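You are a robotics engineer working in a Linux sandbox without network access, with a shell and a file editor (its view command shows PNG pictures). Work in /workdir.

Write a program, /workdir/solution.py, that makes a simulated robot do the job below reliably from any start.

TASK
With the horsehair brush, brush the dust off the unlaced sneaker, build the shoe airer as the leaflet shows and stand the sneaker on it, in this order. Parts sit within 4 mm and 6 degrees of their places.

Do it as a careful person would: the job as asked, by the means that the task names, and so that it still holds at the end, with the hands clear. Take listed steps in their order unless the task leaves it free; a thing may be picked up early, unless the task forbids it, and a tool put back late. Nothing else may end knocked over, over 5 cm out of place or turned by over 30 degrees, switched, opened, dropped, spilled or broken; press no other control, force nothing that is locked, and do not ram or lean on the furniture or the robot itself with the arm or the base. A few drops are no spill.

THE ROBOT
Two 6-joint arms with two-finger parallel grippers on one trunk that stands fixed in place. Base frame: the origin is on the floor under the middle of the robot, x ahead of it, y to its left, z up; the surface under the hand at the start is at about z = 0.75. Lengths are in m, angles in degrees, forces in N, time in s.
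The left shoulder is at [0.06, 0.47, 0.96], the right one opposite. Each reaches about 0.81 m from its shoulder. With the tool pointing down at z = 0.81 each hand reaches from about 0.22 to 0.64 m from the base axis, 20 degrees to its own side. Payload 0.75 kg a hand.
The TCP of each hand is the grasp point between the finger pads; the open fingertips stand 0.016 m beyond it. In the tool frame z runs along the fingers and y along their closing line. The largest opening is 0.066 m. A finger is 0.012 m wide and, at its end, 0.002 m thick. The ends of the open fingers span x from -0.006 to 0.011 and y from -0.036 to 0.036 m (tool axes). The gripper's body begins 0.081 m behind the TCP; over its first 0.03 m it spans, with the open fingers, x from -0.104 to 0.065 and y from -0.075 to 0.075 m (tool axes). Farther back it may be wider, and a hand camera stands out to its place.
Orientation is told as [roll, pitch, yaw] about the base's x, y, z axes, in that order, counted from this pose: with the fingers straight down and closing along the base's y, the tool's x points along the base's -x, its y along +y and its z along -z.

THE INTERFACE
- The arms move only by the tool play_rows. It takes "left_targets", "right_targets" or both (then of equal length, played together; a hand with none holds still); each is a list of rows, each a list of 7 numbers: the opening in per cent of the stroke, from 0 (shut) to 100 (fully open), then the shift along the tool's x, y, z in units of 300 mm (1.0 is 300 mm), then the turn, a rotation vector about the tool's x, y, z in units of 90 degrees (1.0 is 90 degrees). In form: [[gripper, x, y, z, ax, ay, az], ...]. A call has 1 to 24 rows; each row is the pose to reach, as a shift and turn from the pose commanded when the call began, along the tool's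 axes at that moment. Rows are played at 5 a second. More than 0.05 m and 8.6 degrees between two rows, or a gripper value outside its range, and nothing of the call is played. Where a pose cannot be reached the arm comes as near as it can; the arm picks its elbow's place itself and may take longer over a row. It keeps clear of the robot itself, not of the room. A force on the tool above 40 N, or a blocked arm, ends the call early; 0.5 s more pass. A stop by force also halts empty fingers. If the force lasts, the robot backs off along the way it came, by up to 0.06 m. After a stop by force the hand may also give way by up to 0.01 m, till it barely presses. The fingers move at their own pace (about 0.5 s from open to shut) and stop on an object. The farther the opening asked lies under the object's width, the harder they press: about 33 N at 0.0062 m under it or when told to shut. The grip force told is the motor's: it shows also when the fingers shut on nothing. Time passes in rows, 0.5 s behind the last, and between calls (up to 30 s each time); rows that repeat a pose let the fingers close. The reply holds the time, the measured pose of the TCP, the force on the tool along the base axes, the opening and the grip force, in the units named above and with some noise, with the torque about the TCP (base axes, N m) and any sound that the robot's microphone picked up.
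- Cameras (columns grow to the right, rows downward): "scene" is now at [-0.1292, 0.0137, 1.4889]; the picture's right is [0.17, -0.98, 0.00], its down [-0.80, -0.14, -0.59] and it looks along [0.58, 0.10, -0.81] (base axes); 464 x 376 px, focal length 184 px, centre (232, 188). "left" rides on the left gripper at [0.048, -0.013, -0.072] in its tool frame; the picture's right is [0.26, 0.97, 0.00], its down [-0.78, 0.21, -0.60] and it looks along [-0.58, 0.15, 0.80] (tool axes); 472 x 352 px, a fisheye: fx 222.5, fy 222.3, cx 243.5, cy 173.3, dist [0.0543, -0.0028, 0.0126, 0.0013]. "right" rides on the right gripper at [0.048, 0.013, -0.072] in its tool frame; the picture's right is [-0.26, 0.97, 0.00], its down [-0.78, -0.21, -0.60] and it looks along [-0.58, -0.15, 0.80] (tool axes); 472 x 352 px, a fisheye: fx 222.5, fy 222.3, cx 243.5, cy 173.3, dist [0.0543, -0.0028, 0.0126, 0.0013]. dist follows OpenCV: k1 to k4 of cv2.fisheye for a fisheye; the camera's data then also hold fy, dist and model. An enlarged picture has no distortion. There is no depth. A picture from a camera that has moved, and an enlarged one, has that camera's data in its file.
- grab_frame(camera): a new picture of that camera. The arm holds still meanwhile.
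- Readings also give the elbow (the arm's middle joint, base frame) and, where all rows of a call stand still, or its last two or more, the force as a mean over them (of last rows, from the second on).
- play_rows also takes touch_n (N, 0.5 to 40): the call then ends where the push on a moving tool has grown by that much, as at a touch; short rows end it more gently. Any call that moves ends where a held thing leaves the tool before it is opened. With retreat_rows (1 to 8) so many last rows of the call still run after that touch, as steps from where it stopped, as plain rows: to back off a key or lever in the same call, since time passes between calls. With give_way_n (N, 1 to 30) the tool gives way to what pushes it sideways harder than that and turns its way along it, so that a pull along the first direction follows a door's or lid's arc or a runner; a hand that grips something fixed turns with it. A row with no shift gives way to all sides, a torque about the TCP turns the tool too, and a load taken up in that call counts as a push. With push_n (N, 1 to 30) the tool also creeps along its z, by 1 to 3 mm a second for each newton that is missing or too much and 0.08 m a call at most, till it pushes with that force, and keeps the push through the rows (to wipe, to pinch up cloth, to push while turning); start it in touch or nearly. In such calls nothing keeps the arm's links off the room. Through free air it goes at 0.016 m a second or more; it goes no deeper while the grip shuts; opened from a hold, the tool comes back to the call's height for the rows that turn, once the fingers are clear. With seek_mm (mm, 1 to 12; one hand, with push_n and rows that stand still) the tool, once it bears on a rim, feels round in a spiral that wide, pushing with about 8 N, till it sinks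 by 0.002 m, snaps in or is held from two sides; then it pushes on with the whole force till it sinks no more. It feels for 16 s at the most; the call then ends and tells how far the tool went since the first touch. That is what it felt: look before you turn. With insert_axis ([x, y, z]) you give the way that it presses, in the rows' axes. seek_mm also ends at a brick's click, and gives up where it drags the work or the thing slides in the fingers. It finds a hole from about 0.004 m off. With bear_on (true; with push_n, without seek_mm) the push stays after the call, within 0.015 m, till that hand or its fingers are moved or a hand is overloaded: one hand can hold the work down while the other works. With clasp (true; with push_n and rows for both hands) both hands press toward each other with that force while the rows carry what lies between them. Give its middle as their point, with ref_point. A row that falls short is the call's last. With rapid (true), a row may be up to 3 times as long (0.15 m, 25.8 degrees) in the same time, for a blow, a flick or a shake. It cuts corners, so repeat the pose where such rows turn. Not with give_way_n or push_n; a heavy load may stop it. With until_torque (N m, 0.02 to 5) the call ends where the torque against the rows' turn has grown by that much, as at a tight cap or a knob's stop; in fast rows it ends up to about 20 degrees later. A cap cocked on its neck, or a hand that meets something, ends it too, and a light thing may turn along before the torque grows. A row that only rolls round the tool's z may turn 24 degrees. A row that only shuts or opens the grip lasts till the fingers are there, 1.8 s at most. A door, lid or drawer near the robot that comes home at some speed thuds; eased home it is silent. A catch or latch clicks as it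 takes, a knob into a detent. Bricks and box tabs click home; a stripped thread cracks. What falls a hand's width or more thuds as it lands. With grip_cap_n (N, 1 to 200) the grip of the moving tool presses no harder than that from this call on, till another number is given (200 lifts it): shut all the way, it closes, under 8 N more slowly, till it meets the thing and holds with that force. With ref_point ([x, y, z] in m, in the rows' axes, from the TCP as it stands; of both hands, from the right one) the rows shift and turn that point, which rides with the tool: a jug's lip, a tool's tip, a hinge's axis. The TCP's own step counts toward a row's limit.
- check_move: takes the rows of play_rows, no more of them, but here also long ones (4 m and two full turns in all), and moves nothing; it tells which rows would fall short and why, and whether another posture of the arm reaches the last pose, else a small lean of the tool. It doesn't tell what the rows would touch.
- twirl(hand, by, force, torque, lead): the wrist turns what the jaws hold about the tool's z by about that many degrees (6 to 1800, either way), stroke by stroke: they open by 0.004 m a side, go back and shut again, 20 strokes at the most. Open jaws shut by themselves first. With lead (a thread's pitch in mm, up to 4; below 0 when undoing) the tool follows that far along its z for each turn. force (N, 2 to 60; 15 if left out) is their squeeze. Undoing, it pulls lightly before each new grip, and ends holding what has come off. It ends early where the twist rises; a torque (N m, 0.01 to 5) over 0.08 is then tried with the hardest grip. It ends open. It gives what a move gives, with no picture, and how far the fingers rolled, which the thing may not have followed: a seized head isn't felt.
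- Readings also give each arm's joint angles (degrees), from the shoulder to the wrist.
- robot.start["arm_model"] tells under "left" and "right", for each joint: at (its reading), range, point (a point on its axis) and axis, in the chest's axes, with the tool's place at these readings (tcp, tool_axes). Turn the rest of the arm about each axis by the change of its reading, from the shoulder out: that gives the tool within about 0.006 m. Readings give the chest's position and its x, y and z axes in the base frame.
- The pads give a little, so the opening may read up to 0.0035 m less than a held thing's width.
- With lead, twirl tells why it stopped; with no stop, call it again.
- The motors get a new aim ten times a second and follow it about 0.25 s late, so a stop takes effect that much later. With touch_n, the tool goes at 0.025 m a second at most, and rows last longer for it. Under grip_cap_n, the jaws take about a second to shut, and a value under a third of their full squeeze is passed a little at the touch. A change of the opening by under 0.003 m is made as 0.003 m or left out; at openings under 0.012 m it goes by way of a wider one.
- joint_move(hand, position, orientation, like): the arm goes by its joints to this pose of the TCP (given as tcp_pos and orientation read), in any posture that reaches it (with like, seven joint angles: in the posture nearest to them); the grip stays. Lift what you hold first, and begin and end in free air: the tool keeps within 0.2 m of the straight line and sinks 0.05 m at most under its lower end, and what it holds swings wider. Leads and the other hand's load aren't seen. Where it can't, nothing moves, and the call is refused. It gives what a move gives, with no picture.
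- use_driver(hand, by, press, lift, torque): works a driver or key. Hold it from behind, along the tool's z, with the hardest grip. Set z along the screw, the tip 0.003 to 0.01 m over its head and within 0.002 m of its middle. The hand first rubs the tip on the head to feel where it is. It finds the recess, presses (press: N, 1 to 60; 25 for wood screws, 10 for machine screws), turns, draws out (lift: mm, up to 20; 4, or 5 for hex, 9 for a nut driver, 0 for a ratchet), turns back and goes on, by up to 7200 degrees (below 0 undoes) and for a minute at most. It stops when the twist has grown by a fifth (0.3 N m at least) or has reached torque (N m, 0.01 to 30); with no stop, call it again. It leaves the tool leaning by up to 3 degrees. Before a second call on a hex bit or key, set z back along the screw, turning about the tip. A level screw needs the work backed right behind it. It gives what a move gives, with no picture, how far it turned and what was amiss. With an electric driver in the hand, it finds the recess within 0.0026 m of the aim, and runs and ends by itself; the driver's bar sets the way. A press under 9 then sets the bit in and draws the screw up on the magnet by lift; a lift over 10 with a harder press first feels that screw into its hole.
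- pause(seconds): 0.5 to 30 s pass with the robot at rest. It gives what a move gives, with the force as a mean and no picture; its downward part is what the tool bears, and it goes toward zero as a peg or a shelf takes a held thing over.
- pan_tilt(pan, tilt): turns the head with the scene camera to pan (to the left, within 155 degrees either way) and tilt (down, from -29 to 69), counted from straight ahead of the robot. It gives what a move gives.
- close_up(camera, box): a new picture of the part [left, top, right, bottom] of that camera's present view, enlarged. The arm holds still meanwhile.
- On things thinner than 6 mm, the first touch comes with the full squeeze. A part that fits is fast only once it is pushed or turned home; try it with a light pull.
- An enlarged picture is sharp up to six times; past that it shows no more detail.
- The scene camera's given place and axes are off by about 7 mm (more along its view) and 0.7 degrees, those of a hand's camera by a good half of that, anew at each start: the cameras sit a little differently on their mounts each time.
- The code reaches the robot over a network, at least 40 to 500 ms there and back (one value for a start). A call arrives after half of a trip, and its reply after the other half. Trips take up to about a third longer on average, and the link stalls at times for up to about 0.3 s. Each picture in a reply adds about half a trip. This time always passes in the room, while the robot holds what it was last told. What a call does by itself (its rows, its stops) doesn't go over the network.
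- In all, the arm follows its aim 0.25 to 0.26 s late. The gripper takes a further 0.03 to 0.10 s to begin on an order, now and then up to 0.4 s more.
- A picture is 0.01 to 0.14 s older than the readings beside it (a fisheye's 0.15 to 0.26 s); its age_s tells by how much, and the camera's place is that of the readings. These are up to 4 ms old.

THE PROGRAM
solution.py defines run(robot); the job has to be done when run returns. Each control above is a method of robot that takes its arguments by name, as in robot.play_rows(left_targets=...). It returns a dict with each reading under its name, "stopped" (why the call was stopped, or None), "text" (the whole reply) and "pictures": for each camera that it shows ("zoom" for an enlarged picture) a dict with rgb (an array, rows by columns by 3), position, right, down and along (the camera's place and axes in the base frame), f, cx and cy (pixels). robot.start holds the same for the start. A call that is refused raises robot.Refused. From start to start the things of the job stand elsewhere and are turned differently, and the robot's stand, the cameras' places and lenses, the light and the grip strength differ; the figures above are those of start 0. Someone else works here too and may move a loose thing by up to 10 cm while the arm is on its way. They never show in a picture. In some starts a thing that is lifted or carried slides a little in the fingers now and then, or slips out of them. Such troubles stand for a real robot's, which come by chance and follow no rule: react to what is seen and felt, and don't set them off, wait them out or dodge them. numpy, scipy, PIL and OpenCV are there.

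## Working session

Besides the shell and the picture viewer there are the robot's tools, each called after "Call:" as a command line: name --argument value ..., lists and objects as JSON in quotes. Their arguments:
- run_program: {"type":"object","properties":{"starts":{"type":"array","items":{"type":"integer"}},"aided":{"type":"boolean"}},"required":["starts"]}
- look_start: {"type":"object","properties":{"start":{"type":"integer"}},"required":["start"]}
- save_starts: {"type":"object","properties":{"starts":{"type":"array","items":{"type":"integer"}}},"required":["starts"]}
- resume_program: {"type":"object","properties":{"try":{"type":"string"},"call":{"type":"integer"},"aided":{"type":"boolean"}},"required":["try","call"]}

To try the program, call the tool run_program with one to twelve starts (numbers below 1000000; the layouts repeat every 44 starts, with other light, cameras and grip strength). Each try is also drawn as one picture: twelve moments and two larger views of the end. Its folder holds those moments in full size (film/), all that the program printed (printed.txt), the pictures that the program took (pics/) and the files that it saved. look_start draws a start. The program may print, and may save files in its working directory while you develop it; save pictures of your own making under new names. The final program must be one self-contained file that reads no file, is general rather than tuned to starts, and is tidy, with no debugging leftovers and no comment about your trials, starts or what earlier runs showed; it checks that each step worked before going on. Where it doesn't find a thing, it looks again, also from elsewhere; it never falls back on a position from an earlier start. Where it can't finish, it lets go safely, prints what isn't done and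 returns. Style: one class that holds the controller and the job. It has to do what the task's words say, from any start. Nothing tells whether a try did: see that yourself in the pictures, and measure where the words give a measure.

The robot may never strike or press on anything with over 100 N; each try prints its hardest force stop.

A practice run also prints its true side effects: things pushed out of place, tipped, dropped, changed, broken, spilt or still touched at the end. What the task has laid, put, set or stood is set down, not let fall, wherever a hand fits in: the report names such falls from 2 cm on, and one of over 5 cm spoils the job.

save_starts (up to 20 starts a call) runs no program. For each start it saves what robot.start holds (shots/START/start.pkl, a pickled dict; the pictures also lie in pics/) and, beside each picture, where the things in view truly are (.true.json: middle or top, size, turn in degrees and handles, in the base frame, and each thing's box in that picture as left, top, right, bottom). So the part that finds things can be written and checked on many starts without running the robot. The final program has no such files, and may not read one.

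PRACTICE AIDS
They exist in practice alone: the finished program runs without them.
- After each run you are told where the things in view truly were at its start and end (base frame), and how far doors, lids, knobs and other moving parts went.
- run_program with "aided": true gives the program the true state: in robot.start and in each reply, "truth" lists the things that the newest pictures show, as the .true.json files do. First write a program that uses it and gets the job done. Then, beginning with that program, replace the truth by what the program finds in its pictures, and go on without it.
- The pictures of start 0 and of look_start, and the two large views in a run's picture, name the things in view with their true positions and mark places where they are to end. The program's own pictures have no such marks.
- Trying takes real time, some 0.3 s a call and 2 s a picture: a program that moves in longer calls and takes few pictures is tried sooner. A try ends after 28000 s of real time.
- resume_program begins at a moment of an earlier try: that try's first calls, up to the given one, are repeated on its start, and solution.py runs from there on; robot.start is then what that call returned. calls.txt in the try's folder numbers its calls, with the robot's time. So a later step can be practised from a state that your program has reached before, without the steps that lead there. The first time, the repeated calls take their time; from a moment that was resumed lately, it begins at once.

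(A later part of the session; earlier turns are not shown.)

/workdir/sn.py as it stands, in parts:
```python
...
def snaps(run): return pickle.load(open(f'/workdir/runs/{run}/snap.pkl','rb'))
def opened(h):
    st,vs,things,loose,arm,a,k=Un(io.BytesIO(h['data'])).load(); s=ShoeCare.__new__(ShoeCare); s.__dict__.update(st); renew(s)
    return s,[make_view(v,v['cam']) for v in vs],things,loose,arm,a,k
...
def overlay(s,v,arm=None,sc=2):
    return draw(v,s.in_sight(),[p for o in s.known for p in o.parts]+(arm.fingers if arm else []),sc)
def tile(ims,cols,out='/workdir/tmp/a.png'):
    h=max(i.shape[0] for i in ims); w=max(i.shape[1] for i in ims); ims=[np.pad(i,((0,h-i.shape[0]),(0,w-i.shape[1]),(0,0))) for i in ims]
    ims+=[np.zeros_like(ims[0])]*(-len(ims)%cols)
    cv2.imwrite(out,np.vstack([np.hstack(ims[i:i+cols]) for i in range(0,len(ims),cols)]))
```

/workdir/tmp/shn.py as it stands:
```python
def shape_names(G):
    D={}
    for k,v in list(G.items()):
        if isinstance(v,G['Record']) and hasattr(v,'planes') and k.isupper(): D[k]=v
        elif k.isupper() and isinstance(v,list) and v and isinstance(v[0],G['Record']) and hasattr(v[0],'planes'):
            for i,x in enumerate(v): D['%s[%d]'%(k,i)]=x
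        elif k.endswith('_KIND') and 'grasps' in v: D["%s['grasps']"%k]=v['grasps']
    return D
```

```bash
cd /workdir; sed -n '/^#4[4-9][0-9] /p;/^#5[0-9][0-9] /p' runs/030_start100/dev.txt | cut -c1-230 | head -90
```

```text
#440  m brush OK 136/143 s0.96 (288 -142 881.0 y-104.5) TRUE(-31 -331 901 y76 t15) err(-0.0 0.3 0.2) tool[ 0.1  0.  -0.7 -0.  -0.1  0.1] [0.4 0.  0.2 0.5 0.3 0.1] 0.4s
#441  m sneaker OK 183/329 s0.39 (278 144 880.7 y178.5) TRUE(-37 -25 942 y178 t15) err(-0.3 0.9 -0.8) tool[-0.1  0.1 -0.1  0.  -0.1 -0. ] [ 0.  -0.1 -0.5  0.3  0.3  0.1] 0.2s
#441 CLEAN 22 gain 0.032 [32.] [63] holds [-3. -0. -3. -2.  3.  2.] [ 2. -1.  1.  2. -2.  1.] t=958
#441 STATION 23 cost 1.2 (347 144 800.0 y-177.5) 0s
#444  m sneaker OK 145/277 s0.37 (344 142 799.5 y-177.4) TRUE(29 -42 861 y-177 t1) err(-1.3 -0.1 1.0) tool[-1.2  0.8 -0.2 -0.  -0.  -0. ] [-1.2 -0.   0.4  0.4  0.8 -0.1] 0.2s
#453  m brush OK 134/142 s0.95 (293 -143 880.5 y-104.2) TRUE(-27 -332 901 y76 t15) err(0.9 0.2 -0.3) tool[ 0.6 -0.1 -0.8  0.1 -0.1  0.1] [ 0.1 -0.  -0.   0.3  0.6  0.1] 0.3s
#454  m sneaker OK 142/278 s0.38 (345 142 798.5 y-177.2) TRUE(30 -42 859 y-177 t1) err(-3.0 -0.5 2.0) tool[-0.8 -0.1 -0.3  0.  -0.   0. ] [-1.3  0.   0.6 -0.   0.8 -0.2] 0.2s
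#463  m brush OK 133/144 s0.92 (292 -142 875.4 y-104.8) TRUE(-28 -333 896 y76 t19) err(0.1 0.9 -0.7) tool[ 0.6  0.1 -0.9 -0.   0.  -0. ] [ 0.7 -0.   0.2 -0.  -3.5  0.5] 0.3s
#464  m sneaker BAD 99/278 s0.21 (346 142 798.2 y-177.1) TRUE(31 -42 854 y-177 t5) err(-3.1 -0.7 6.7) tool[0. 0. 0. 0. 0. 0.] [0. 0. 0. 0. 0. 0.] 0.3s
#464  m sneaker BAD 112/276 s0.28 (346 142 798.2 y-177.1) TRUE(31 -42 854 y-177 t5) err(-3.1 -0.7 6.7) tool[0. 0. 0. 0. 0. 0.] [0. 0. 0. 0. 0. 0.] 0.4s
#464  m sneaker BAD 105/275 s0.25 (373 143 781.5 y179.7) TRUE(31 -42 854 y-177 t5) err(3.3 2.6 -13.7) tool[0. 0. 0. 0. 0. 0.] [0. 0. 0. 0. 0. 0.] 0.4s
#464  m sneaker BAD 62/212 s0.22 (326 139 823.1 y-173.0) TRUE(31 -42 854 y-177 t5) err(-2.0 -4.6 28.1) tool[0. 0. 0. 0. 0. 0.] [0. 0. 0. 0. 0. 0.] 0.4s
#464  m sneaker BAD 79/265 s0.28 (404 142 774.9 y176.6) TRUE(31 -42 854 y-177 t5) err(16.4 4.8 -30.9) tool[0. 0. 0. 0. 0. 0.] [0. 0. 0. 0. 0. 0.] 0.3s
#464  m sneaker BAD 19/128 s0.26 (315 134 853.1 y-166.8) TRUE(31 -42 854 y-177 t5) err(6.4 -8.8 47.6) tool[0. 0. 0. 0. 0. 0.] [0. 0. 0. 0. 0. 0.] 0.3s
#464  m sneaker BAD 99/278 s0.21 (346 142 798.2 y-177.1) TRUE(31 -42 854 y-177 t5) err(-3.1 -0.7 6.7) tool[0. 0. 0. 0. 0. 0.] [0. 0. 0. 0. 0. 0.] 0.2s
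#464 TROUBLE RuntimeError('the sneaker has shifted in the fingers') watch_load<watch_load<hues<hues<clean<clean<brush_sneaker t=1008
#464 CHECKPOINT t2
#464 RECOVER
#464 PUT sneaker left (224 223 -5.9 y-75.9)
#466  m sneaker OK 162/278 s0.47 (540 411 792.0 y-75.9) TRUE(224 225 854 y-76 t3) err(-1.2 0.2 0.5) tool[ 2.  -0.9  1.3  0.1 -0.1 -0.1] [ 1.7 -0.  -0.5 -0.2  3.9 -0.7] 0.1s
#466   off place [-4.4 -0.7 41.9  0.5  3.1 -0.1] F [1 0 0]
#468  m sneaker OK 153/268 s0.44 (542 405 769.3 y-75.8) TRUE(226 223 832 y-76 t1) err(0.0 -0.1 -0.3) tool[ 0.2 -0.1  0.2  0.1 -0.1  0. ] [-0.1 -0.  -0.5  1.2 -0.2 -0.3] 0.1s
#468   off place [ 1.7 -0.1 19.2 -1.3  0.3  0. ] F [2 1 1]
#470  m sneaker OK 158/277 s0.45 (544 409 752.4 y-75.4) TRUE(226 226 815 y-76 t1) err(0.1 0.0 -0.0) tool[-0.1  0.3  0.3  0.1 -0.1  0. ] [ 0.3 -0.   0.  -0.5  0.6 -0.1] 0.2s
#470   off place [-1.4  3.1  2.4  0.9  0.4  0.4] F [-1  2 10]
#474  m sneaker OK 175/317 s0.43 (546 409 750.1 y-75.7) TRUE(227 226 814 y-76 t0) err(1.6 0.7 -1.4)  sneaker[ 4.3  2.1  0.  -0.  -0.   0.1] 0.1s
#474 RELEASED sneaker off [-1.   4.7  0.  -0.  -0.   0.1] misplaced [1.1 5.  0. ] TRUE(227 226 814 y-76 t0) err(1.6 0.7 -1.4) t=1029
#474 PUT brush right (0 -60 4.0 y90.0)
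#478  m brush OK 155/166 795/852 s0.95 (318 125 800.0 y91.6) TRUE(2 -58 820 y-89 t4) err(-1.5 -0.7 0.8) tool[ 1.2 -3.6  1.6 -0.7  0.4  0.2] [ 0.4  0.1 -0.  -0.6 -2.1 -1.4] foot[-0.1 -0.   0.   0.   0.  -0. ] 0.3s
#478   off place [ 0.5 -0.9 40.  -1.1  2.3  1.6] F [0 3 3]
#481  m brush OK 160/168 955/993 s0.96 (318 123 772.5 y90.0) TRUE(2 -60 793 y-90 t2) err(-1.0 -0.8 0.3) tool[-0.1 -0.4 -1.6 -0.   0.1  0.1] [-0.4  0.4 -1.1  0.2  0.4  0.3] foot[0. 0. 0. 0. 0. 0.] 0.3s
#481   off place [-0.6 -0.9 12.5  0.1 -0.6 -0.1] F [0 2 2]
#484  m brush OK 161/164 969/1030 s0.97 (319 125 760.8 y90.0) TRUE(3 -58 782 y-90 t2) err(-1.2 -0.9 -0.4) tool[ 0.4 -1.  -1.5  0.   0.2 -0.1] [ 0.8  0.2 -0.4  0.3 -0.2  0. ] foot[ 0.   0.2  0.   0.   0.  -0. ] 0.3s
#484   off place [ 1.2 -1.7  0.8  0.3 -0.4 -0.1] F [ -5 -13   6]
#488  m brush OK 131/134 s0.94 (321 126 760.0 y90.0) TRUE(4 -58 781 y-90 t0) err(-0.5 -0.4 -0.2)  brush[ 3.5  1.6  0.   0.   0.  -0. ] 0.2s
#488 RELEASED brush off [ 1.6 -3.5  0.   0.   0.  -0. ] misplaced [1.7 3.5 0. ] TRUE(4 -58 781 y-90 t0) err(-0.5 -0.4 -0.2) t=1050
#489  m foot OK 795/819 s0.95 (317 184 756.0 y0.1)   foot[ 0.1 -0.1  0.   0.   0.   0. ] 0.1s
#490  m side OK 118/132 s0.86 (267 459 756.0 y0.0) TRUE(-50 275 794 y-90 t0) err(-0.3 0.0 0.9)  side[-0.1 -0.   0.   0.   0.   0. ] 0.1s
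#491  m side OK 114/137 s0.79 (367 459 756.0 y0.1) TRUE(50 275 794 y-90 t0) err(-0.1 0.2 0.9)  side[ 0.  0.  0.  0.  0. -0.] 0.1s
#492  m slat OK 72/72 s1.00 (317 -72 756.0 y0.0) TRUE(0 -256 763 y-90 t0) err(0.0 0.0 0.4)  slat[ 0.  0.  0.  0.  0. -0.] 0.1s
#493  m slat OK 72/72 s1.00 (317 -158 756.0 y-0.1) TRUE(0 -342 763 y-90 t0) err(0.1 -0.2 0.4)  slat[ 0. -0.  0.  0.  0. -0.] 0.1s
#494  m slat OK 72/72 s1.00 (317 -29 756.0 y-0.0) TRUE(0 -213 763 y-90 t0) err(0.0 -0.1 0.4)  slat[ 0.1  0.   0.   0.   0.  -0. ] 0.2s
#495  m slat OK 72/72 s1.00 (317 14 756.0 y-0.1) TRUE(0 -170 763 y-90 t0) err(-0.1 -0.0 0.4)  slat[-0. -0.  0.  0.  0.  0.] 0.1s
#496  m slat OK 72/72 s1.00 (317 -115 756.0 y0.0) TRUE(0 -299 763 y-90 t0) err(0.1 -0.1 0.4)  slat[ 0.1  0.   0.   0.   0.  -0. ] 0.1s
#497  m heel stop OK 72/84 s0.84 (318 -201 756.0 y-0.2) TRUE(0 -385 777 y-90 t0) err(0.4 -0.5 -0.1)  heel stop[0.1 0.  0.  0.  0.  0. ] 0.1s
#498  m brush OK 131/134 s0.94 (321 126 760.0 y89.9) TRUE(4 -58 781 y-90 t0) err(-0.5 -0.4 -0.2)  brush[-0.1 -0.1  0.   0.   0.  -0.1] 0.2s
#499  m sneaker OK 169/316 s0.40 (546 409 750.1 y-75.6) TRUE(227 226 814 y-76 t0) err(1.6 0.7 -1.4)  sneaker[ 0.   0.   0.  -0.  -0.   0.1] 0.1s
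#500  m brush OK 127/134 s0.84 (321 126 760.0 y89.9) TRUE(4 -58 781 y-90 t0) err(-0.8 -0.4 -0.2)  brush[-0.3 -0.   0.   0.   0.  -0. ] 0.2s
#500 PICK brush right cost 3.4 grasp [ -46.    0.   36.   19.   -0. -179.] lean -8 t=1050
#502  m brush OK 72/73 s0.98 (321 126 760.0 y89.4) TRUE(4 -58 781 y-90 t0) err(-0.3 -0.5 -0.2) tool[ 0.8 -1.   2.5 -0.5  0.1 -0. ] brush[ 0.5 -0.1 -0.  -0.   0.  -0.5] 0.1s
#504  m brush OK 61/65 s0.87 (321 126 760.0 y89.6) TRUE(4 -58 781 y-90 t0) err(-0.2 -0.6 -0.2) tool[ 0.2 -0.2 -1.8  0.1  0.1  0.1] brush[ 0.1 -0.1 -0.   0.   0.   0.2] 0.1s
#507  picked w=39.7
#511  m brush OK 136/146 s0.91 (291 -139 880.7 y-103.8) TRUE(-30 -328 901 y77 t14) err(0.4 0.7 -0.2) tool[ 0.4  1.3 -0.9  0.2  0.   0.1] [-0.   0.4  0.6  4.7  0.1  0.9] 0.2s
#512  m sneaker OK 176/316 s0.42 (546 409 750.1 y-75.6) TRUE(227 226 814 y-76 t0) err(1.6 0.8 -1.4)  sneaker[-0.   0.2  0.  -0.  -0.   0. ] 0.1s
#512 PICK sneaker left cost 17.5 grasp [-65. -35.  79.  -9.  -9.  -8.] lean 0 t=1073
#514  m sneaker OK 168/299 s0.42 (546 410 750.1 y-75.7) TRUE(227 226 814 y-76 t0) err(1.6 0.9 -1.4) tool[ 0.8 -0.6  0.4  0.1 -0.  -0.2] sneaker[ 0.   0.2  0.   0.1  0.  -0.1] 0.1s
#516  m sneaker OK 159/285 s0.40 (546 409 750.1 y-75.6) TRUE(227 226 814 y-76 t0) err(1.5 0.6 -1.4) tool[-0.1  0.4  0.   0.  -0.1 -0.1] sneaker[-0.1 -0.2  0.   0.1 -0.   0.1] 0.1s
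#519  picked w=8.0
#520  m sneaker OK 155/272 s0.43 (544 411 776.6 y-75.3) TRUE(226 227 840 y-76 t0) err(0.4 0.5 -0.9) tool[ 0.   0.   1.1 -0.2 -0.   0. ] [-1.1  0.1 -1.6 -0.9  0.5  0.6] 0.2s
#520 STATION 23 cost 2.6 (347 144 800.0 y-177.5) 0s
#523  m sneaker OK 136/276 s0.34 (347 147 800.3 y-178.8) TRUE(30 -38 862 y-178 t0) err(-1.4 0.7 0.8) tool[-0.3  0.4 -0.2  0.   0.  -0. ] [-3.2 -0.1  1.4 -0.2  1.5  0.6] 0.3s
#532  m brush OK 130/138 s0.90 (294 -148 881.3 y-103.0) TRUE(-28 -335 903 y77 t8) err(1.0 0.4 -1.3) tool[ 0.4 -0.1 -0.8 -0.1 -0.1  0.2] [ 0.4 -0.2 -0.1  0.4  3.8 -0.6] 0.3s
#533  m sneaker OK 144/276 s0.37 (347 148 800.4 y-179.3) TRUE(31 -36 861 y-179 t1) err(-2.6 -0.2 1.9) tool[-0.2  0.1  0.   0.   0.   0. ] [-0.8 -0.   0.2 -0.1  0.4  0.3] 0.3s
#533 CLEAN 23 gain 0.019 [0.] [41] holds [-5. -0. -0. -1.  3.  2.] [1. 0. 0. 5. 4. 0.] t=1118
#533 STATION 24 cost 1.6 (347 144 818.8 y-160.0) 1s
#536  m sneaker OK 142/289 s0.42 (348 145 813.6 y-159.3) TRUE(35 -22 873 y-159 t15) err(-2.5 -0.4 0.9) tool[-0.4  0.8  0.  -0.  -0.   0.1] [ 1.1  0.  -1.  -0.6 -0.3  0. ] 0.2s
#544  m brush OK 133/141 s0.90 (293 -147 883.7 y-102.9) TRUE(-28 -333 904 y77 t8) err(0.8 0.2 0.1) tool[ 0.   0.5 -0.3  0.2 -0.1  0.1] [-0.2  0.   0.2  0.7  0.6  0.1] 0.3s
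#545  m sneaker OK 141/287 s0.40 (350 146 816.2 y-159.7) TRUE(36 -22 875 y-160 t15) err(-2.1 0.1 1.5) tool[-0.2  0.2  0.1  0.  -0.   0. ] [ 0.  -0.1 -0.6  0.2  0.6 -0.1] 0.3s
#545 CLEAN 24 gain 0.033 [33.] [36] holds [-4. -0. -2. -2.  3.  2.] [1. 0. 1. 6. 5. 0.] t=1142
#545 STATION 25 cost 1.0 (347 144 800.0 y-159.1) 0s
#548  m sneaker BAD 114/265 s0.34 (347 141 802.6 y-159.0) TRUE(32 -42 863 y-159 t1) err(-1.2 -0.9 2.1) tool[0. 0. 0. 0. 0. 0.] [0. 0. 0. 0. 0. 0.] 0.2s
#548  m sneaker BAD 114/264 s0.34 (347 141 802.6 y-159.0) TRUE(32 -42 863 y-159 t1) err(-1.2 -0.9 2.1) tool[0. 0. 0. 0. 0. 0.] [0. 0. 0. 0. 0. 0.] 0.4s
#548  m sneaker BAD 53/268 s0.18 (372 150 785.4 y-162.3) TRUE(32 -42 863 y-159 t1) err(3.4 4.0 -18.3) tool[0. 0. 0. 0. 0. 0.] [0. 0. 0. 0. 0. 0.] 0.3s
#548  m sneaker BAD 81/257 s0.27 (329 132 827.8 y-154.9) TRUE(32 -42 863 y-159 t1) err(1.4 -4.2 23.2) tool[0. 0. 0. 0. 0. 0.] [0. 0. 0. 0. 0. 0.] 0.4s
#548  m sneaker BAD 67/251 s0.24 (402 159 778.2 y-165.4) TRUE(32 -42 863 y-159 t1) err(14.7 10.0 -35.6) tool[0. 0. 0. 0. 0. 0.] [0. 0. 0. 0. 0. 0.] 0.3s
#548  m sneaker BAD 21/150 s0.24 (321 125 858.0 y-148.5) TRUE(32 -42 863 y-159 t1) err(11.0 -5.4 42.4) tool[0. 0. 0. 0. 0. 0.] [0. 0. 0. 0. 0. 0.] 0.3s
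#548  m sneaker OK 114/265 s0.34 (346 142 801.7 y-159.0) TRUE(32 -42 863 y-159 t1) err(-2.6 0.1 1.2) tool[-0.5  1.   0.1  0.   0.  -0. ] [-0.9 -0.1  0.7  0.2  0.3 -0.2] 0.2s
#556  m brush OK 137/143 s0.90 (296 -148 879.6 y-103.1) TRUE(-25 -334 901 y77 t8) err(0.4 -0.3 -0.9) tool[ 0.2 -0.  -0.9 -0.2  0.2 -0. ] [-0.2 -0.1 -0.2 -0.3 -0.2  0.1] 0.3s
#557  m sneaker OK 131/275 s0.36 (353 145 796.3 y-159.0) TRUE(35 -41 857 y-159 t5) err(-3.2 -0.1 1.6) tool[-0.1 -0.1  0.1  0.  -0.  -0. ] [-1.3 -0.   0.6  0.3  4.9 -0.6] 0.3s
#557 CLEAN 25 gain 0.034 [34.] [64] holds [-6. -0. -1. -1.  8.  1.] [0. 0. 0. 6. 4. 0.] t=1167
#557 STATION 26 cost 1.1 (347 144 830.0 y-159.1) 1s
#560  m sneaker BAD 121/282 s0.38 (346 143 829.4 y-159.1) TRUE(34 -41 890 y-159 t1) err(-3.1 0.4 1.8) tool[0. 0. 0. 0. 0. 0.] [0. 0. 0. 0. 0. 0.] 0.3s
#560  m sneaker BAD 123/286 s0.34 (346 143 829.4 y-159.1) TRUE(34 -41 890 y-159 t1) err(-3.1 0.4 1.8) tool[0. 0. 0. 0. 0. 0.] [0. 0. 0. 0. 0. 0.] 0.4s
#560  m sneaker BAD 91/283 s0.20 (372 152 811.3 y-162.2) TRUE(34 -41 890 y-159 t1) err(1.8 5.3 -19.2) tool[0. 0. 0. 0. 0. 0.] [0. 0. 0. 0. 0. 0.] 0.4s
#560  m sneaker BAD 96/277 s0.32 (329 135 855.4 y-155.1) TRUE(34 -41 890 y-159 t1) err(-0.5 -2.8 23.6) tool[0. 0. 0. 0. 0. 0.] [0. 0. 0. 0. 0. 0.] 0.3s
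#560  m sneaker BAD 50/269 s0.17 (402 161 803.5 y-164.9) TRUE(34 -41 890 y-159 t1) err(13.6 11.1 -36.9) tool[0. 0. 0. 0. 0. 0.] [0. 0. 0. 0. 0. 0.] 0.3s
#560  m sneaker BAD 31/168 s0.22 (321 128 886.3 y-148.7) TRUE(34 -41 890 y-159 t1) err(9.3 -4.1 43.3) tool[0. 0. 0. 0. 0. 0.] [0. 0. 0. 0. 0. 0.] 0.3s
#560  m sneaker OK 121/282 s0.38 (346 142 829.9 y-159.4) TRUE(34 -41 890 y-159 t1) err(-3.7 0.0 2.3) tool[-0.  -0.4 -0.1  0.1  0.  -0. ] [-0.3 -0.1  0.2 -0.6 -0.   0.5] 0.2s
#568  m brush OK 129/139 s0.94 (293 -146 884.5 y-103.1) TRUE(-28 -332 905 y77 t9) err(0.3 -0.0 -0.0) tool[-0.4  0.2  0.9  0.3 -0.5  0.3] [-0.1 -0.   0.2 -0.8  0.   0.2] 0.3s
#569  m sneaker BAD 118/283 s0.35 (347 143 830.2 y-159.4) TRUE(35 -39 890 y-159 t0) err(-3.4 -0.9 2.7) tool[0. 0. 0. 0. 0. 0.] [0. 0. 0. 0. 0. 0.] 0.2s
```

```bash
cd /workdir; cat > tmp/b3.py <<'E'
from sn import *
S=snaps('030_start100')
ims=[]
for n in (454,464,548,569):
    h=[h for h in S if h['n']==n][0]
    s,vs,things,loose,arm,a,k=opened(h)
    ims.append(overlay(s,vs[-1],arm,1.5 if 0 else 2)[::1,::1])
tile(ims,2)
print(ims[0].shape)
E
./py tmp/b3.py
```

```text
(752, 928, 3)
```

View /workdir/tmp/a.png

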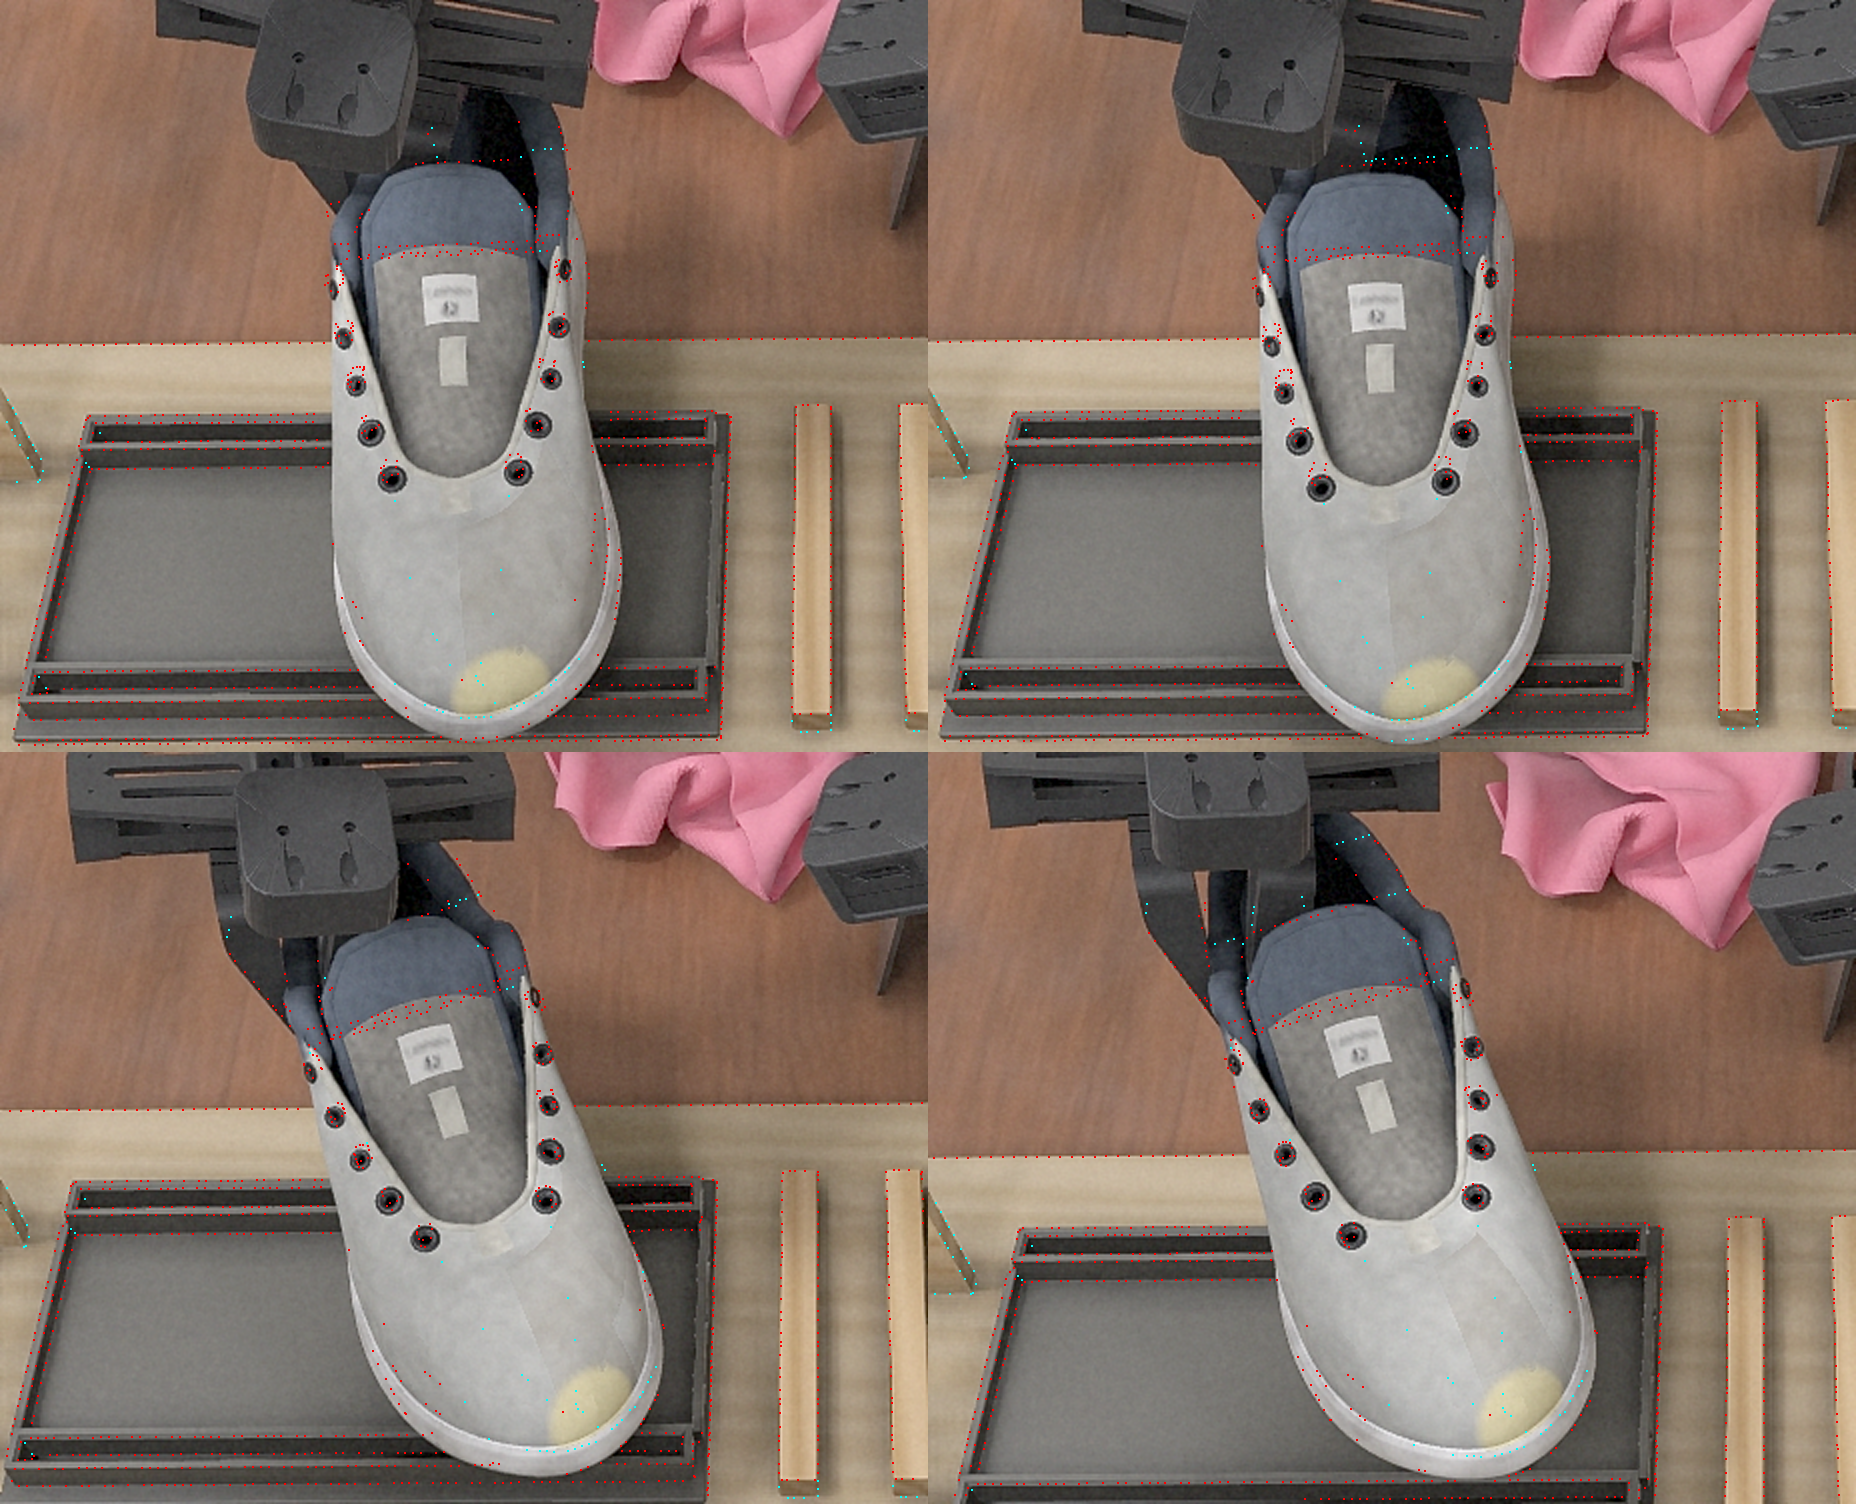

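```bash
cd /workdir; cat > tmp/b4.py <<'E'
from sn import *
S=snaps('030_start100')
h=[h for h in S if h['n']==464][0]
print(h.keys()); print(h['truth']['unlaced sneaker']); print(h['tfoot'])
E
./py tmp/b4.py; ls tmp/*.py | tr '\n' ' '; ls runs | tail -30 | tr '\n' ' '
```

```text
dict_keys(['n', 'name', 'data', 'caller', 'arm', 'truth', 'tries', 'ok', 'at', 'tool', 'tfoot'])
[{'name': 'unlaced sneaker', 'centre': [0.346, 0.143, 0.854], 'size': [0.267, 0.107, 0.128], 'yaw': -177.0, 'tilt': 5, 'foot_top_z': [0.778, 0.93]}]
{'name': 'airer foot', 'centre': [0.315, 0.185, 0.765], 'size': [0.27, 0.15, 0.018], 'yaw': -90.0, 'tilt': 0, 'foot_top_z': [0.756, 0.774]}
tmp/a1.py tmp/a2.py tmp/a3.py tmp/a4.py tmp/a5.py tmp/b1.py tmp/b2.py tmp/b3.py tmp/b4.py tmp/ba.py tmp/ba2.py tmp/bp.py tmp/br.py tmp/bs.py tmp/bs2.py tmp/c.py tmp/cc.py tmp/cc2.py tmp/cells.py tmp/cells2.py tmp/cells3.py tmp/d1.py tmp/d2.py tmp/d3.py tmp/d4.py tmp/e.py tmp/enh.py tmp/errs.py tmp/f105.py tmp/hq.py tmp/hr.py tmp/hu.py tmp/lay.py tmp/mr.py tmp/mv.py tmp/offsrc.py tmp/old_ik.py tmp/pre_h.py tmp/pre_m.py tmp/pre_s.py tmp/prof.py tmp/q.py tmp/replayed.py tmp/ro.py tmp/ro2.py tmp/s1.py tmp/s2.py tmp/shn.py tmp/st.py tmp/st2.py tmp/st3.py tmp/st4.py tmp/sub.py tmp/t.py tmp/tg.py tmp/tg2.py tmp/uw.py tmp/v1.py tmp/v2.py tmp/v3.py tmp/w.py 020_start3 021_start3 022_start3 023_start3 024_start3 025_start44 025_start47 025_start56 025_start63 026_start100 026_start105 026_start88 026_start91 027_start136 027_start138 027_start142 027_start147 028_start133 028_start179 028_start187 028_start193 029_start223 029_start229 029_start231 029_start237 030_start100 030_start107 030_start61 030_start97 rp91 
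```

```bash
cd /workdir; for r in 61 107 97 100; do echo == $r; grep CLEAN runs/030_start$r/dev.txt | cut -c1-120 | awk '{printf "%s | ", $0; if (NR%1==0) print ""}' | sed 's/holds.*//' | tr '\n' ';' ; echo; done; cat tmp/cells.py tmp/cells3.py
```

```text
== 61
#98 CLEAN 0 gain 0.023 [24. -1.] [64 64] ;#112 CLEAN 1 gain 0.051 [51.] [64] ;#124 CLEAN 2 gain 0.037 [37.] [64] ;#138 CLEAN 3 gain 0.027 [27.] [64] ;#150 CLEAN 4 gain 0.029 [29.] [64] ;#162 CLEAN 5 gain 0.041 [41.] [18] ;#175 CLEAN 6 gain 0.036 [36.] [38] ;#190 CLEAN 7 gain 0.052 [52.] [46] ;#205 CLEAN 8 gain 0.037 [37.] [41] ;#218 CLEAN 9 gain 0.030 [30.] [60] ;#230 CLEAN 10 gain 0.052 [52.] [64] ;#243 CLEAN 11 gain 0.047 [47.] [59] ;#255 CLEAN 12 gain 0.032 [32.] [64] ;#267 CLEAN 13 gain 0.029 [29.] [64] ;#279 CLEAN 14 gain 0.032 [32.] [64] ;#291 CLEAN 15 gain 0.035 [35.] [64] ;#323 CLEAN 16 gain 0.047 [47.] [64] ;#348 CLEAN 17 gain 0.019 [20. -1.] [20 19] ;#371 CLEAN 18 gain 0.025 [25.  0.] [34 34] ;#386 CLEAN 19 gain 0.039 [39.] [53] ;#419 CLEAN 20 gain 0.046 [21. 25.  0.] [40 38 38] ;#443 CLEAN 21 gain 0.016 [14.  2.] [13 14] ;#513 CLEAN 22 gain 0.033 [33.] [43] ;#534 CLEAN 23 gain 0.017 [18. -1.] [39 36] ;#546 CLEAN 24 gain 0.034 [34.] [64] ;#558 CLEAN 25 gain 0.036 [36.] [64] ;#588 CLEAN 26 gain 0.018 [21. 18. -0.] [5 6 6] ;#600 CLEAN 27 gain 0.027 [27.] [64] ;
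== 107
#185 CLEAN 0 gain 0.032 [32.] [64] ;#197 CLEAN 1 gain 0.053 [53.] [64] ;#209 CLEAN 2 gain 0.035 [35.] [64] ;#221 CLEAN 3 gain 0.030 [30.] [64] ;#242 CLEAN 4 gain 0.023 [24. -1.] [64 64] ;#254 CLEAN 5 gain 0.030 [30.] [31] ;#269 CLEAN 6 gain 0.043 [43.] [32] ;#284 CLEAN 7 gain 0.047 [47.] [42] ;#297 CLEAN 8 gain 0.055 [55.] [39] ;#312 CLEAN 9 gain 0.031 [31.] [56] ;#325 CLEAN 10 gain 0.048 [48.] [64] ;#338 CLEAN 11 gain 0.040 [40.] [57] ;#350 CLEAN 12 gain 0.035 [35.] [64] ;#362 CLEAN 13 gain 0.027 [27.] [64] ;#392 CLEAN 14 gain 0.015 [ 5. -1. 11.] [53 48 48] ;#404 CLEAN 15 gain 0.041 [41.] [64] ;#453 CLEAN 16 gain 0.008 [12. -3. -1.] [14 15 14] ;#483 CLEAN 17 gain 0.000 [nan nan nan] [0 0 0] ;#506 CLEAN 18 gain 0.021 [24. -3.] [30 30] ;#519 CLEAN 19 gain 0.037 [37.] [46] ;#552 CLEAN 20 gain 0.000 [nan nan nan] [0 0 0] ;#565 CLEAN 21 gain 0.034 [34.] [21] ;#577 CLEAN 22 gain 0.033 [33.] [15] ;#601 CLEAN 23 gain 0.013 [13. -0.] [12 14] ;#613 CLEAN 24 gain 0.029 [29.] [9] ;#625 CLEAN 25 gain 0.037 [37.] [64] ;#655 CLEAN 26 gain 0.000 [51. -7.  7.] [2 4 4] ;#667 CLEAN 27 gain 0.042 [42.] [64] ;
== 97
#98 CLEAN 0 gain 0.022 [22.  0.] [64 64] ;#110 CLEAN 1 gain 0.051 [51.] [64] ;#122 CLEAN 2 gain 0.035 [35.] [64] ;#152 CLEAN 3 gain 0.029 [15. 14. -0.] [64 64 64] ;#164 CLEAN 4 gain 0.031 [31.] [64] ;#176 CLEAN 5 gain 0.029 [29.] [43] ;#190 CLEAN 6 gain 0.032 [32.] [34] ;#205 CLEAN 7 gain 0.045 [45.] [44] ;#218 CLEAN 8 gain 0.057 [57.] [37] ;#231 CLEAN 9 gain 0.026 [26.] [61] ;#243 CLEAN 10 gain 0.048 [48.] [64] ;#256 CLEAN 11 gain 0.035 [35.] [60] ;#369 CLEAN 16 gain 0.043 [43.] [64] ;#381 CLEAN 17 gain 0.028 [28.] [18] ;#408 CLEAN 18 gain 0.021 [21. -0.] [39 38] ;#423 CLEAN 19 gain 0.029 [29.] [60] ;#437 CLEAN 20 gain 0.045 [45.] [44] ;#451 CLEAN 21 gain 0.026 [26.] [21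] ;#463 CLEAN 22 gain 0.033 [33.] [55] ;#486 CLEAN 23 gain 0.017 [12.  5.] [43 37] ;#498 CLEAN 24 gain 0.031 [31.] [22] ;#510 CLEAN 25 gain 0.035 [35.] [64] ;#540 CLEAN 26 gain 0.000 [42.  0.  0.] [2 2 2] ;#552 CLEAN 27 gain 0.042 [42.] [64] ;#638 CLEAN 12 gain 0.036 [36.] [64] ;#650 CLEAN 13 gain 0.029 [29.] [64] ;#662 CLEAN 14 gain 0.031 [31.] [64] ;#674 CLEAN 15 gain 0.036 [36.] [64] ;
== 100
#106 CLEAN 0 gain 0.036 [36.] [39] ;#118 CLEAN 1 gain 0.052 [52.] [63] ;#130 CLEAN 2 gain 0.039 [39.] [64] ;#142 CLEAN 3 gain 0.034 [34.] [63] ;#154 CLEAN 4 gain 0.026 [26.] [64] ;#166 CLEAN 5 gain 0.039 [39.] [24] ;#180 CLEAN 6 gain 0.039 [39.] [31] ;#194 CLEAN 7 gain 0.037 [37.] [26] ;#209 CLEAN 8 gain 0.055 [55.] [33] ;#222 CLEAN 9 gain 0.031 [31.] [55] ;#234 CLEAN 10 gain 0.039 [39.] [64] ;#247 CLEAN 11 gain 0.038 [38.] [61] ;#259 CLEAN 12 gain 0.030 [30.] [64] ;#271 CLEAN 13 gain 0.029 [29.] [64] ;#283 CLEAN 14 gain 0.028 [28.] [64] ;#295 CLEAN 15 gain 0.040 [40.] [64] ;#327 CLEAN 16 gain 0.045 [45.] [64] ;#339 CLEAN 17 gain 0.036 [36.] [19] ;#365 CLEAN 18 gain 0.023 [23. -0.] [36 38] ;#380 CLEAN 19 gain 0.032 [32.] [59] ;#394 CLEAN 20 gain 0.046 [46.] [40] ;#429 CLEAN 21 gain 0.009 [ 7.  4. -2.] [21 22 24] ;#441 CLEAN 22 gain 0.032 [32.] [63] ;#533 CLEAN 23 gain 0.019 [0.] [41] ;#545 CLEAN 24 gain 0.033 [33.] [36] ;#557 CLEAN 25 gain 0.034 [34.] [64] ;#587 CLEAN 26 gain -0.011 [ 20.  22. -11.] [2 3 6] ;#608 CLEAN 27 gain 0.041 [14. 27.] [64 64] ;
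from unwrap import *
U,Vv=np.meshgrid(np.linspace(-1.5,24.5,1820),np.linspace(3,-0.0,300))
X=upper_at(U,Vv); N=unit(np.cross(upper_at(U+.3,Vv)-upper_at(U-.3,Vv),upper_at(U,np.minimum(Vv+.1,3))-upper_at(U,np.maximum(Vv-.1,0))))
dis=cv2.DISOpticalFlow_create(2); dis.setFinestScale(0); dis.setPatchSize(24)
def change(a,b):
    va,vb=V(a),V(b); P,m=surface(va); ga,gb=[np.log(cv2.GaussianBlur(x.rgb,(0,0),1.3)+5) for x in (va,vb)]
    pts=P[m>0][::50]; A=cv2.estimateAffine2D(project(va,pts)[0].astype(np.float32),project(vb,pts)[0].astype(np.float32))[0]
    H=np.vstack([A,[0,0,1]]).astype(np.float32)
    try: H=cv2.findTransformECC(va.rgb.mean(2),vb.rgb.mean(2),H,cv2.MOTION_HOMOGRAPHY,(3,50,1e-5),cv2.erode(surface(vb)[1],np.ones((3,3))),3)[1]
    except cv2.error: pass
    gb=cv2.warpPerspective(gb,H,m.shape[::-1],flags=cv2.INTER_LINEAR|cv2.WARP_INVERSE_MAP); D=gb-ga; D=D[...,2]-D[...,0]
    px=project(va,X)[0]; eye=unit(va.camera.at[:3,3]-X); face=(eye*N).sum(2)
    seen=(norm(sample(P,px)-X)<.008)&(sample(np.minimum(va.rgb.mean(2),np.exp(gb).mean(2)),px)>80)&(face>.35)
    return sample(D,px),seen
out=[]
for run in sys.argv[1:]:
    HV=pickle.load(open(f'/workdir/runs/{run}/hv.pkl','rb'))
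    for i,e in enumerate(HV):
        if e['kind']=='rub' and 'hold2' in e and i+1<len(HV) and HV[i+1]['kind']=='hue':
            D,seen=change(HV[i-1],HV[i+1]); out.append((run,e['patch'],e['depth'],D.astype(np.float16),seen))
pickle.dump(out,open('/workdir/tmp/cells.pkl','wb'))
from unwrap import *
out=pickle.load(open('/workdir/tmp/cells.pkl','rb')); rows=[]
rng=np.random.default_rng(1)
ps=make_patches()
U,Vv=np.meshgrid(np.linspace(-1.5,24.5,364),np.linspace(3,-0.0,60)); X=upper_at(U,Vv)
for run in sorted({o[0] for o in out}):
    im=np.zeros((300,1820,3),np.float32); sn=np.zeros((300,1820))
    cols={}
    for r,p,d,D,seen in out:
        if r!=run: continue
        D=cv2.GaussianBlur(D.astype(np.float32),(0,0),2); w=np.clip((D-.006)/.02,0,1)*seen; sn+=seen
        c=cols.setdefault(p,cv2.cvtColor(np.uint8([[[(p*67)%180,255,255]]]),cv2.COLOR_HSV2BGR)[0,0])
        im+=w[...,None]*c*.7
    im[sn==0]=60
    im=np.clip(im,0,255).astype(np.uint8)
    for u in range(-1,25): x=int((u+1.5)*70); im[::4,x]=255; cv2.putText(im,str(u),(x+2,12),0,.4,(255,255,255),1)
    for k,p in enumerate(ps):
        c=[np.unravel_index((norm(X-q)+1e-4*abs(U-11.5)).argmin(),U.shape) for q in (p.points[0],p.points[13])]
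        cv2.rectangle(im,(int(c[0][1]*5),int(c[0][0]*5)),(int(c[1][1]*5),int(c[1][0]*5)),(255,255,255),1); cv2.putText(im,str(k),(int(c[0][1]*5),int(c[0][0]*5)),0,.5,(255,255,255),1)
    im[[100,200],::4]=255; rows.append(im)
tile(rows,1)
```

```bash
cd /workdir; cat unwrap.py | head -40; time ./py tmp/cells.py 030_start61 030_start107 030_start97 030_start100; ./py tmp/cells3.py
```

```text
from dev import *
import os
def V(s): return make_view(dict(rgb=s['rgb'],f=s['f'],cx=s['centre'][0]+.5,cy=s['centre'][1]+.5),frame(s['at'].copy()))
K=make_thing('sneaker',*SNEAKER)
def surface(v):
    h,w=v.rgb.shape[:2]; yy,xx=np.mgrid[:h:2,:w:2]; d=unit(np.c_[(np.c_[xx.ravel(),yy.ravel()]-v.centre)/v.focal,np.ones(xx.size)])@v.camera.at[:3,:3].T
    dep,idx,_=cast(v.camera.at[:3,3],d,K.parts); P=v.camera.at[:3,3]+d*np.where(idx>=0,dep,0)[:,None]
    return cv2.resize(P.reshape(*xx.shape,3).astype(np.float32),(w,h),interpolation=cv2.INTER_NEAREST),cv2.resize((idx>=0).reshape(xx.shape).astype(np.uint8),(w,h),interpolation=cv2.INTER_NEAREST)
def diff(a,b,gain=2500,grid=True):
    va,vb=V(a),V(b); P,m=surface(va); ga,gb=[np.log(cv2.GaussianBlur(x.rgb,(0,0),1.2)+5) for x in (va,vb)]
    pts=P[m>0][::50]; A=cv2.estimateAffine2D(project(va,pts)[0].astype(np.float32),project(vb,pts)[0].astype(np.float32))[0]
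    H=np.vstack([A,[0,0,1]]).astype(np.float32)
    try: H=cv2.findTransformECC(va.rgb.mean(2),vb.rgb.mean(2),H,cv2.MOTION_HOMOGRAPHY,(3,100,1e-6),cv2.erode(surface(vb)[1],np.ones((3,3))),3)[1]
    except cv2.error: print('ecc failed')
    D=cv2.warpPerspective(gb,H,m.shape[::-1],flags=cv2.INTER_LINEAR|cv2.WARP_INVERSE_MAP)-ga; D=D[...,2]; D-=np.median(D[m>0])
    im=cv2.applyColorMap(np.clip(128+D*gain,0,255).astype(np.uint8),cv2.COLORMAP_JET); src=(255*(va.rgb[:,:,::-1]/255)**.8).astype(np.uint8); im[(m==0)|(va.rgb.mean(2)<70)]=src[(m==0)|(va.rgb.mean(2)<70)]
    if grid:
        for ax,step in ((0,.045),(2,.025)):
            q=np.floor(P[...,ax]/step); e=((np.roll(q,1,0)!=q)|(np.roll(q,1,1)!=q))&(m>0); src[e]=(0,0,255) if ax==0 else (255,0,0)
    return im,src
if __name__=='__main__':
    d=sys.argv[1] if len(sys.argv)>1 else os.popen('./last').read().strip(); PH=pickle.load(open(d+'/ph.pkl','rb'))
    r=[diff(PH[k],PH[k+1]) for k in range(0,len(PH)-1,2)]
    tile([x[0] for x in r]+([x[1] for x in r] if len(r)<5 else []),min(len(r),4))
real	1m15.289s
user	1m58.798s
sys	0m7.247s
```

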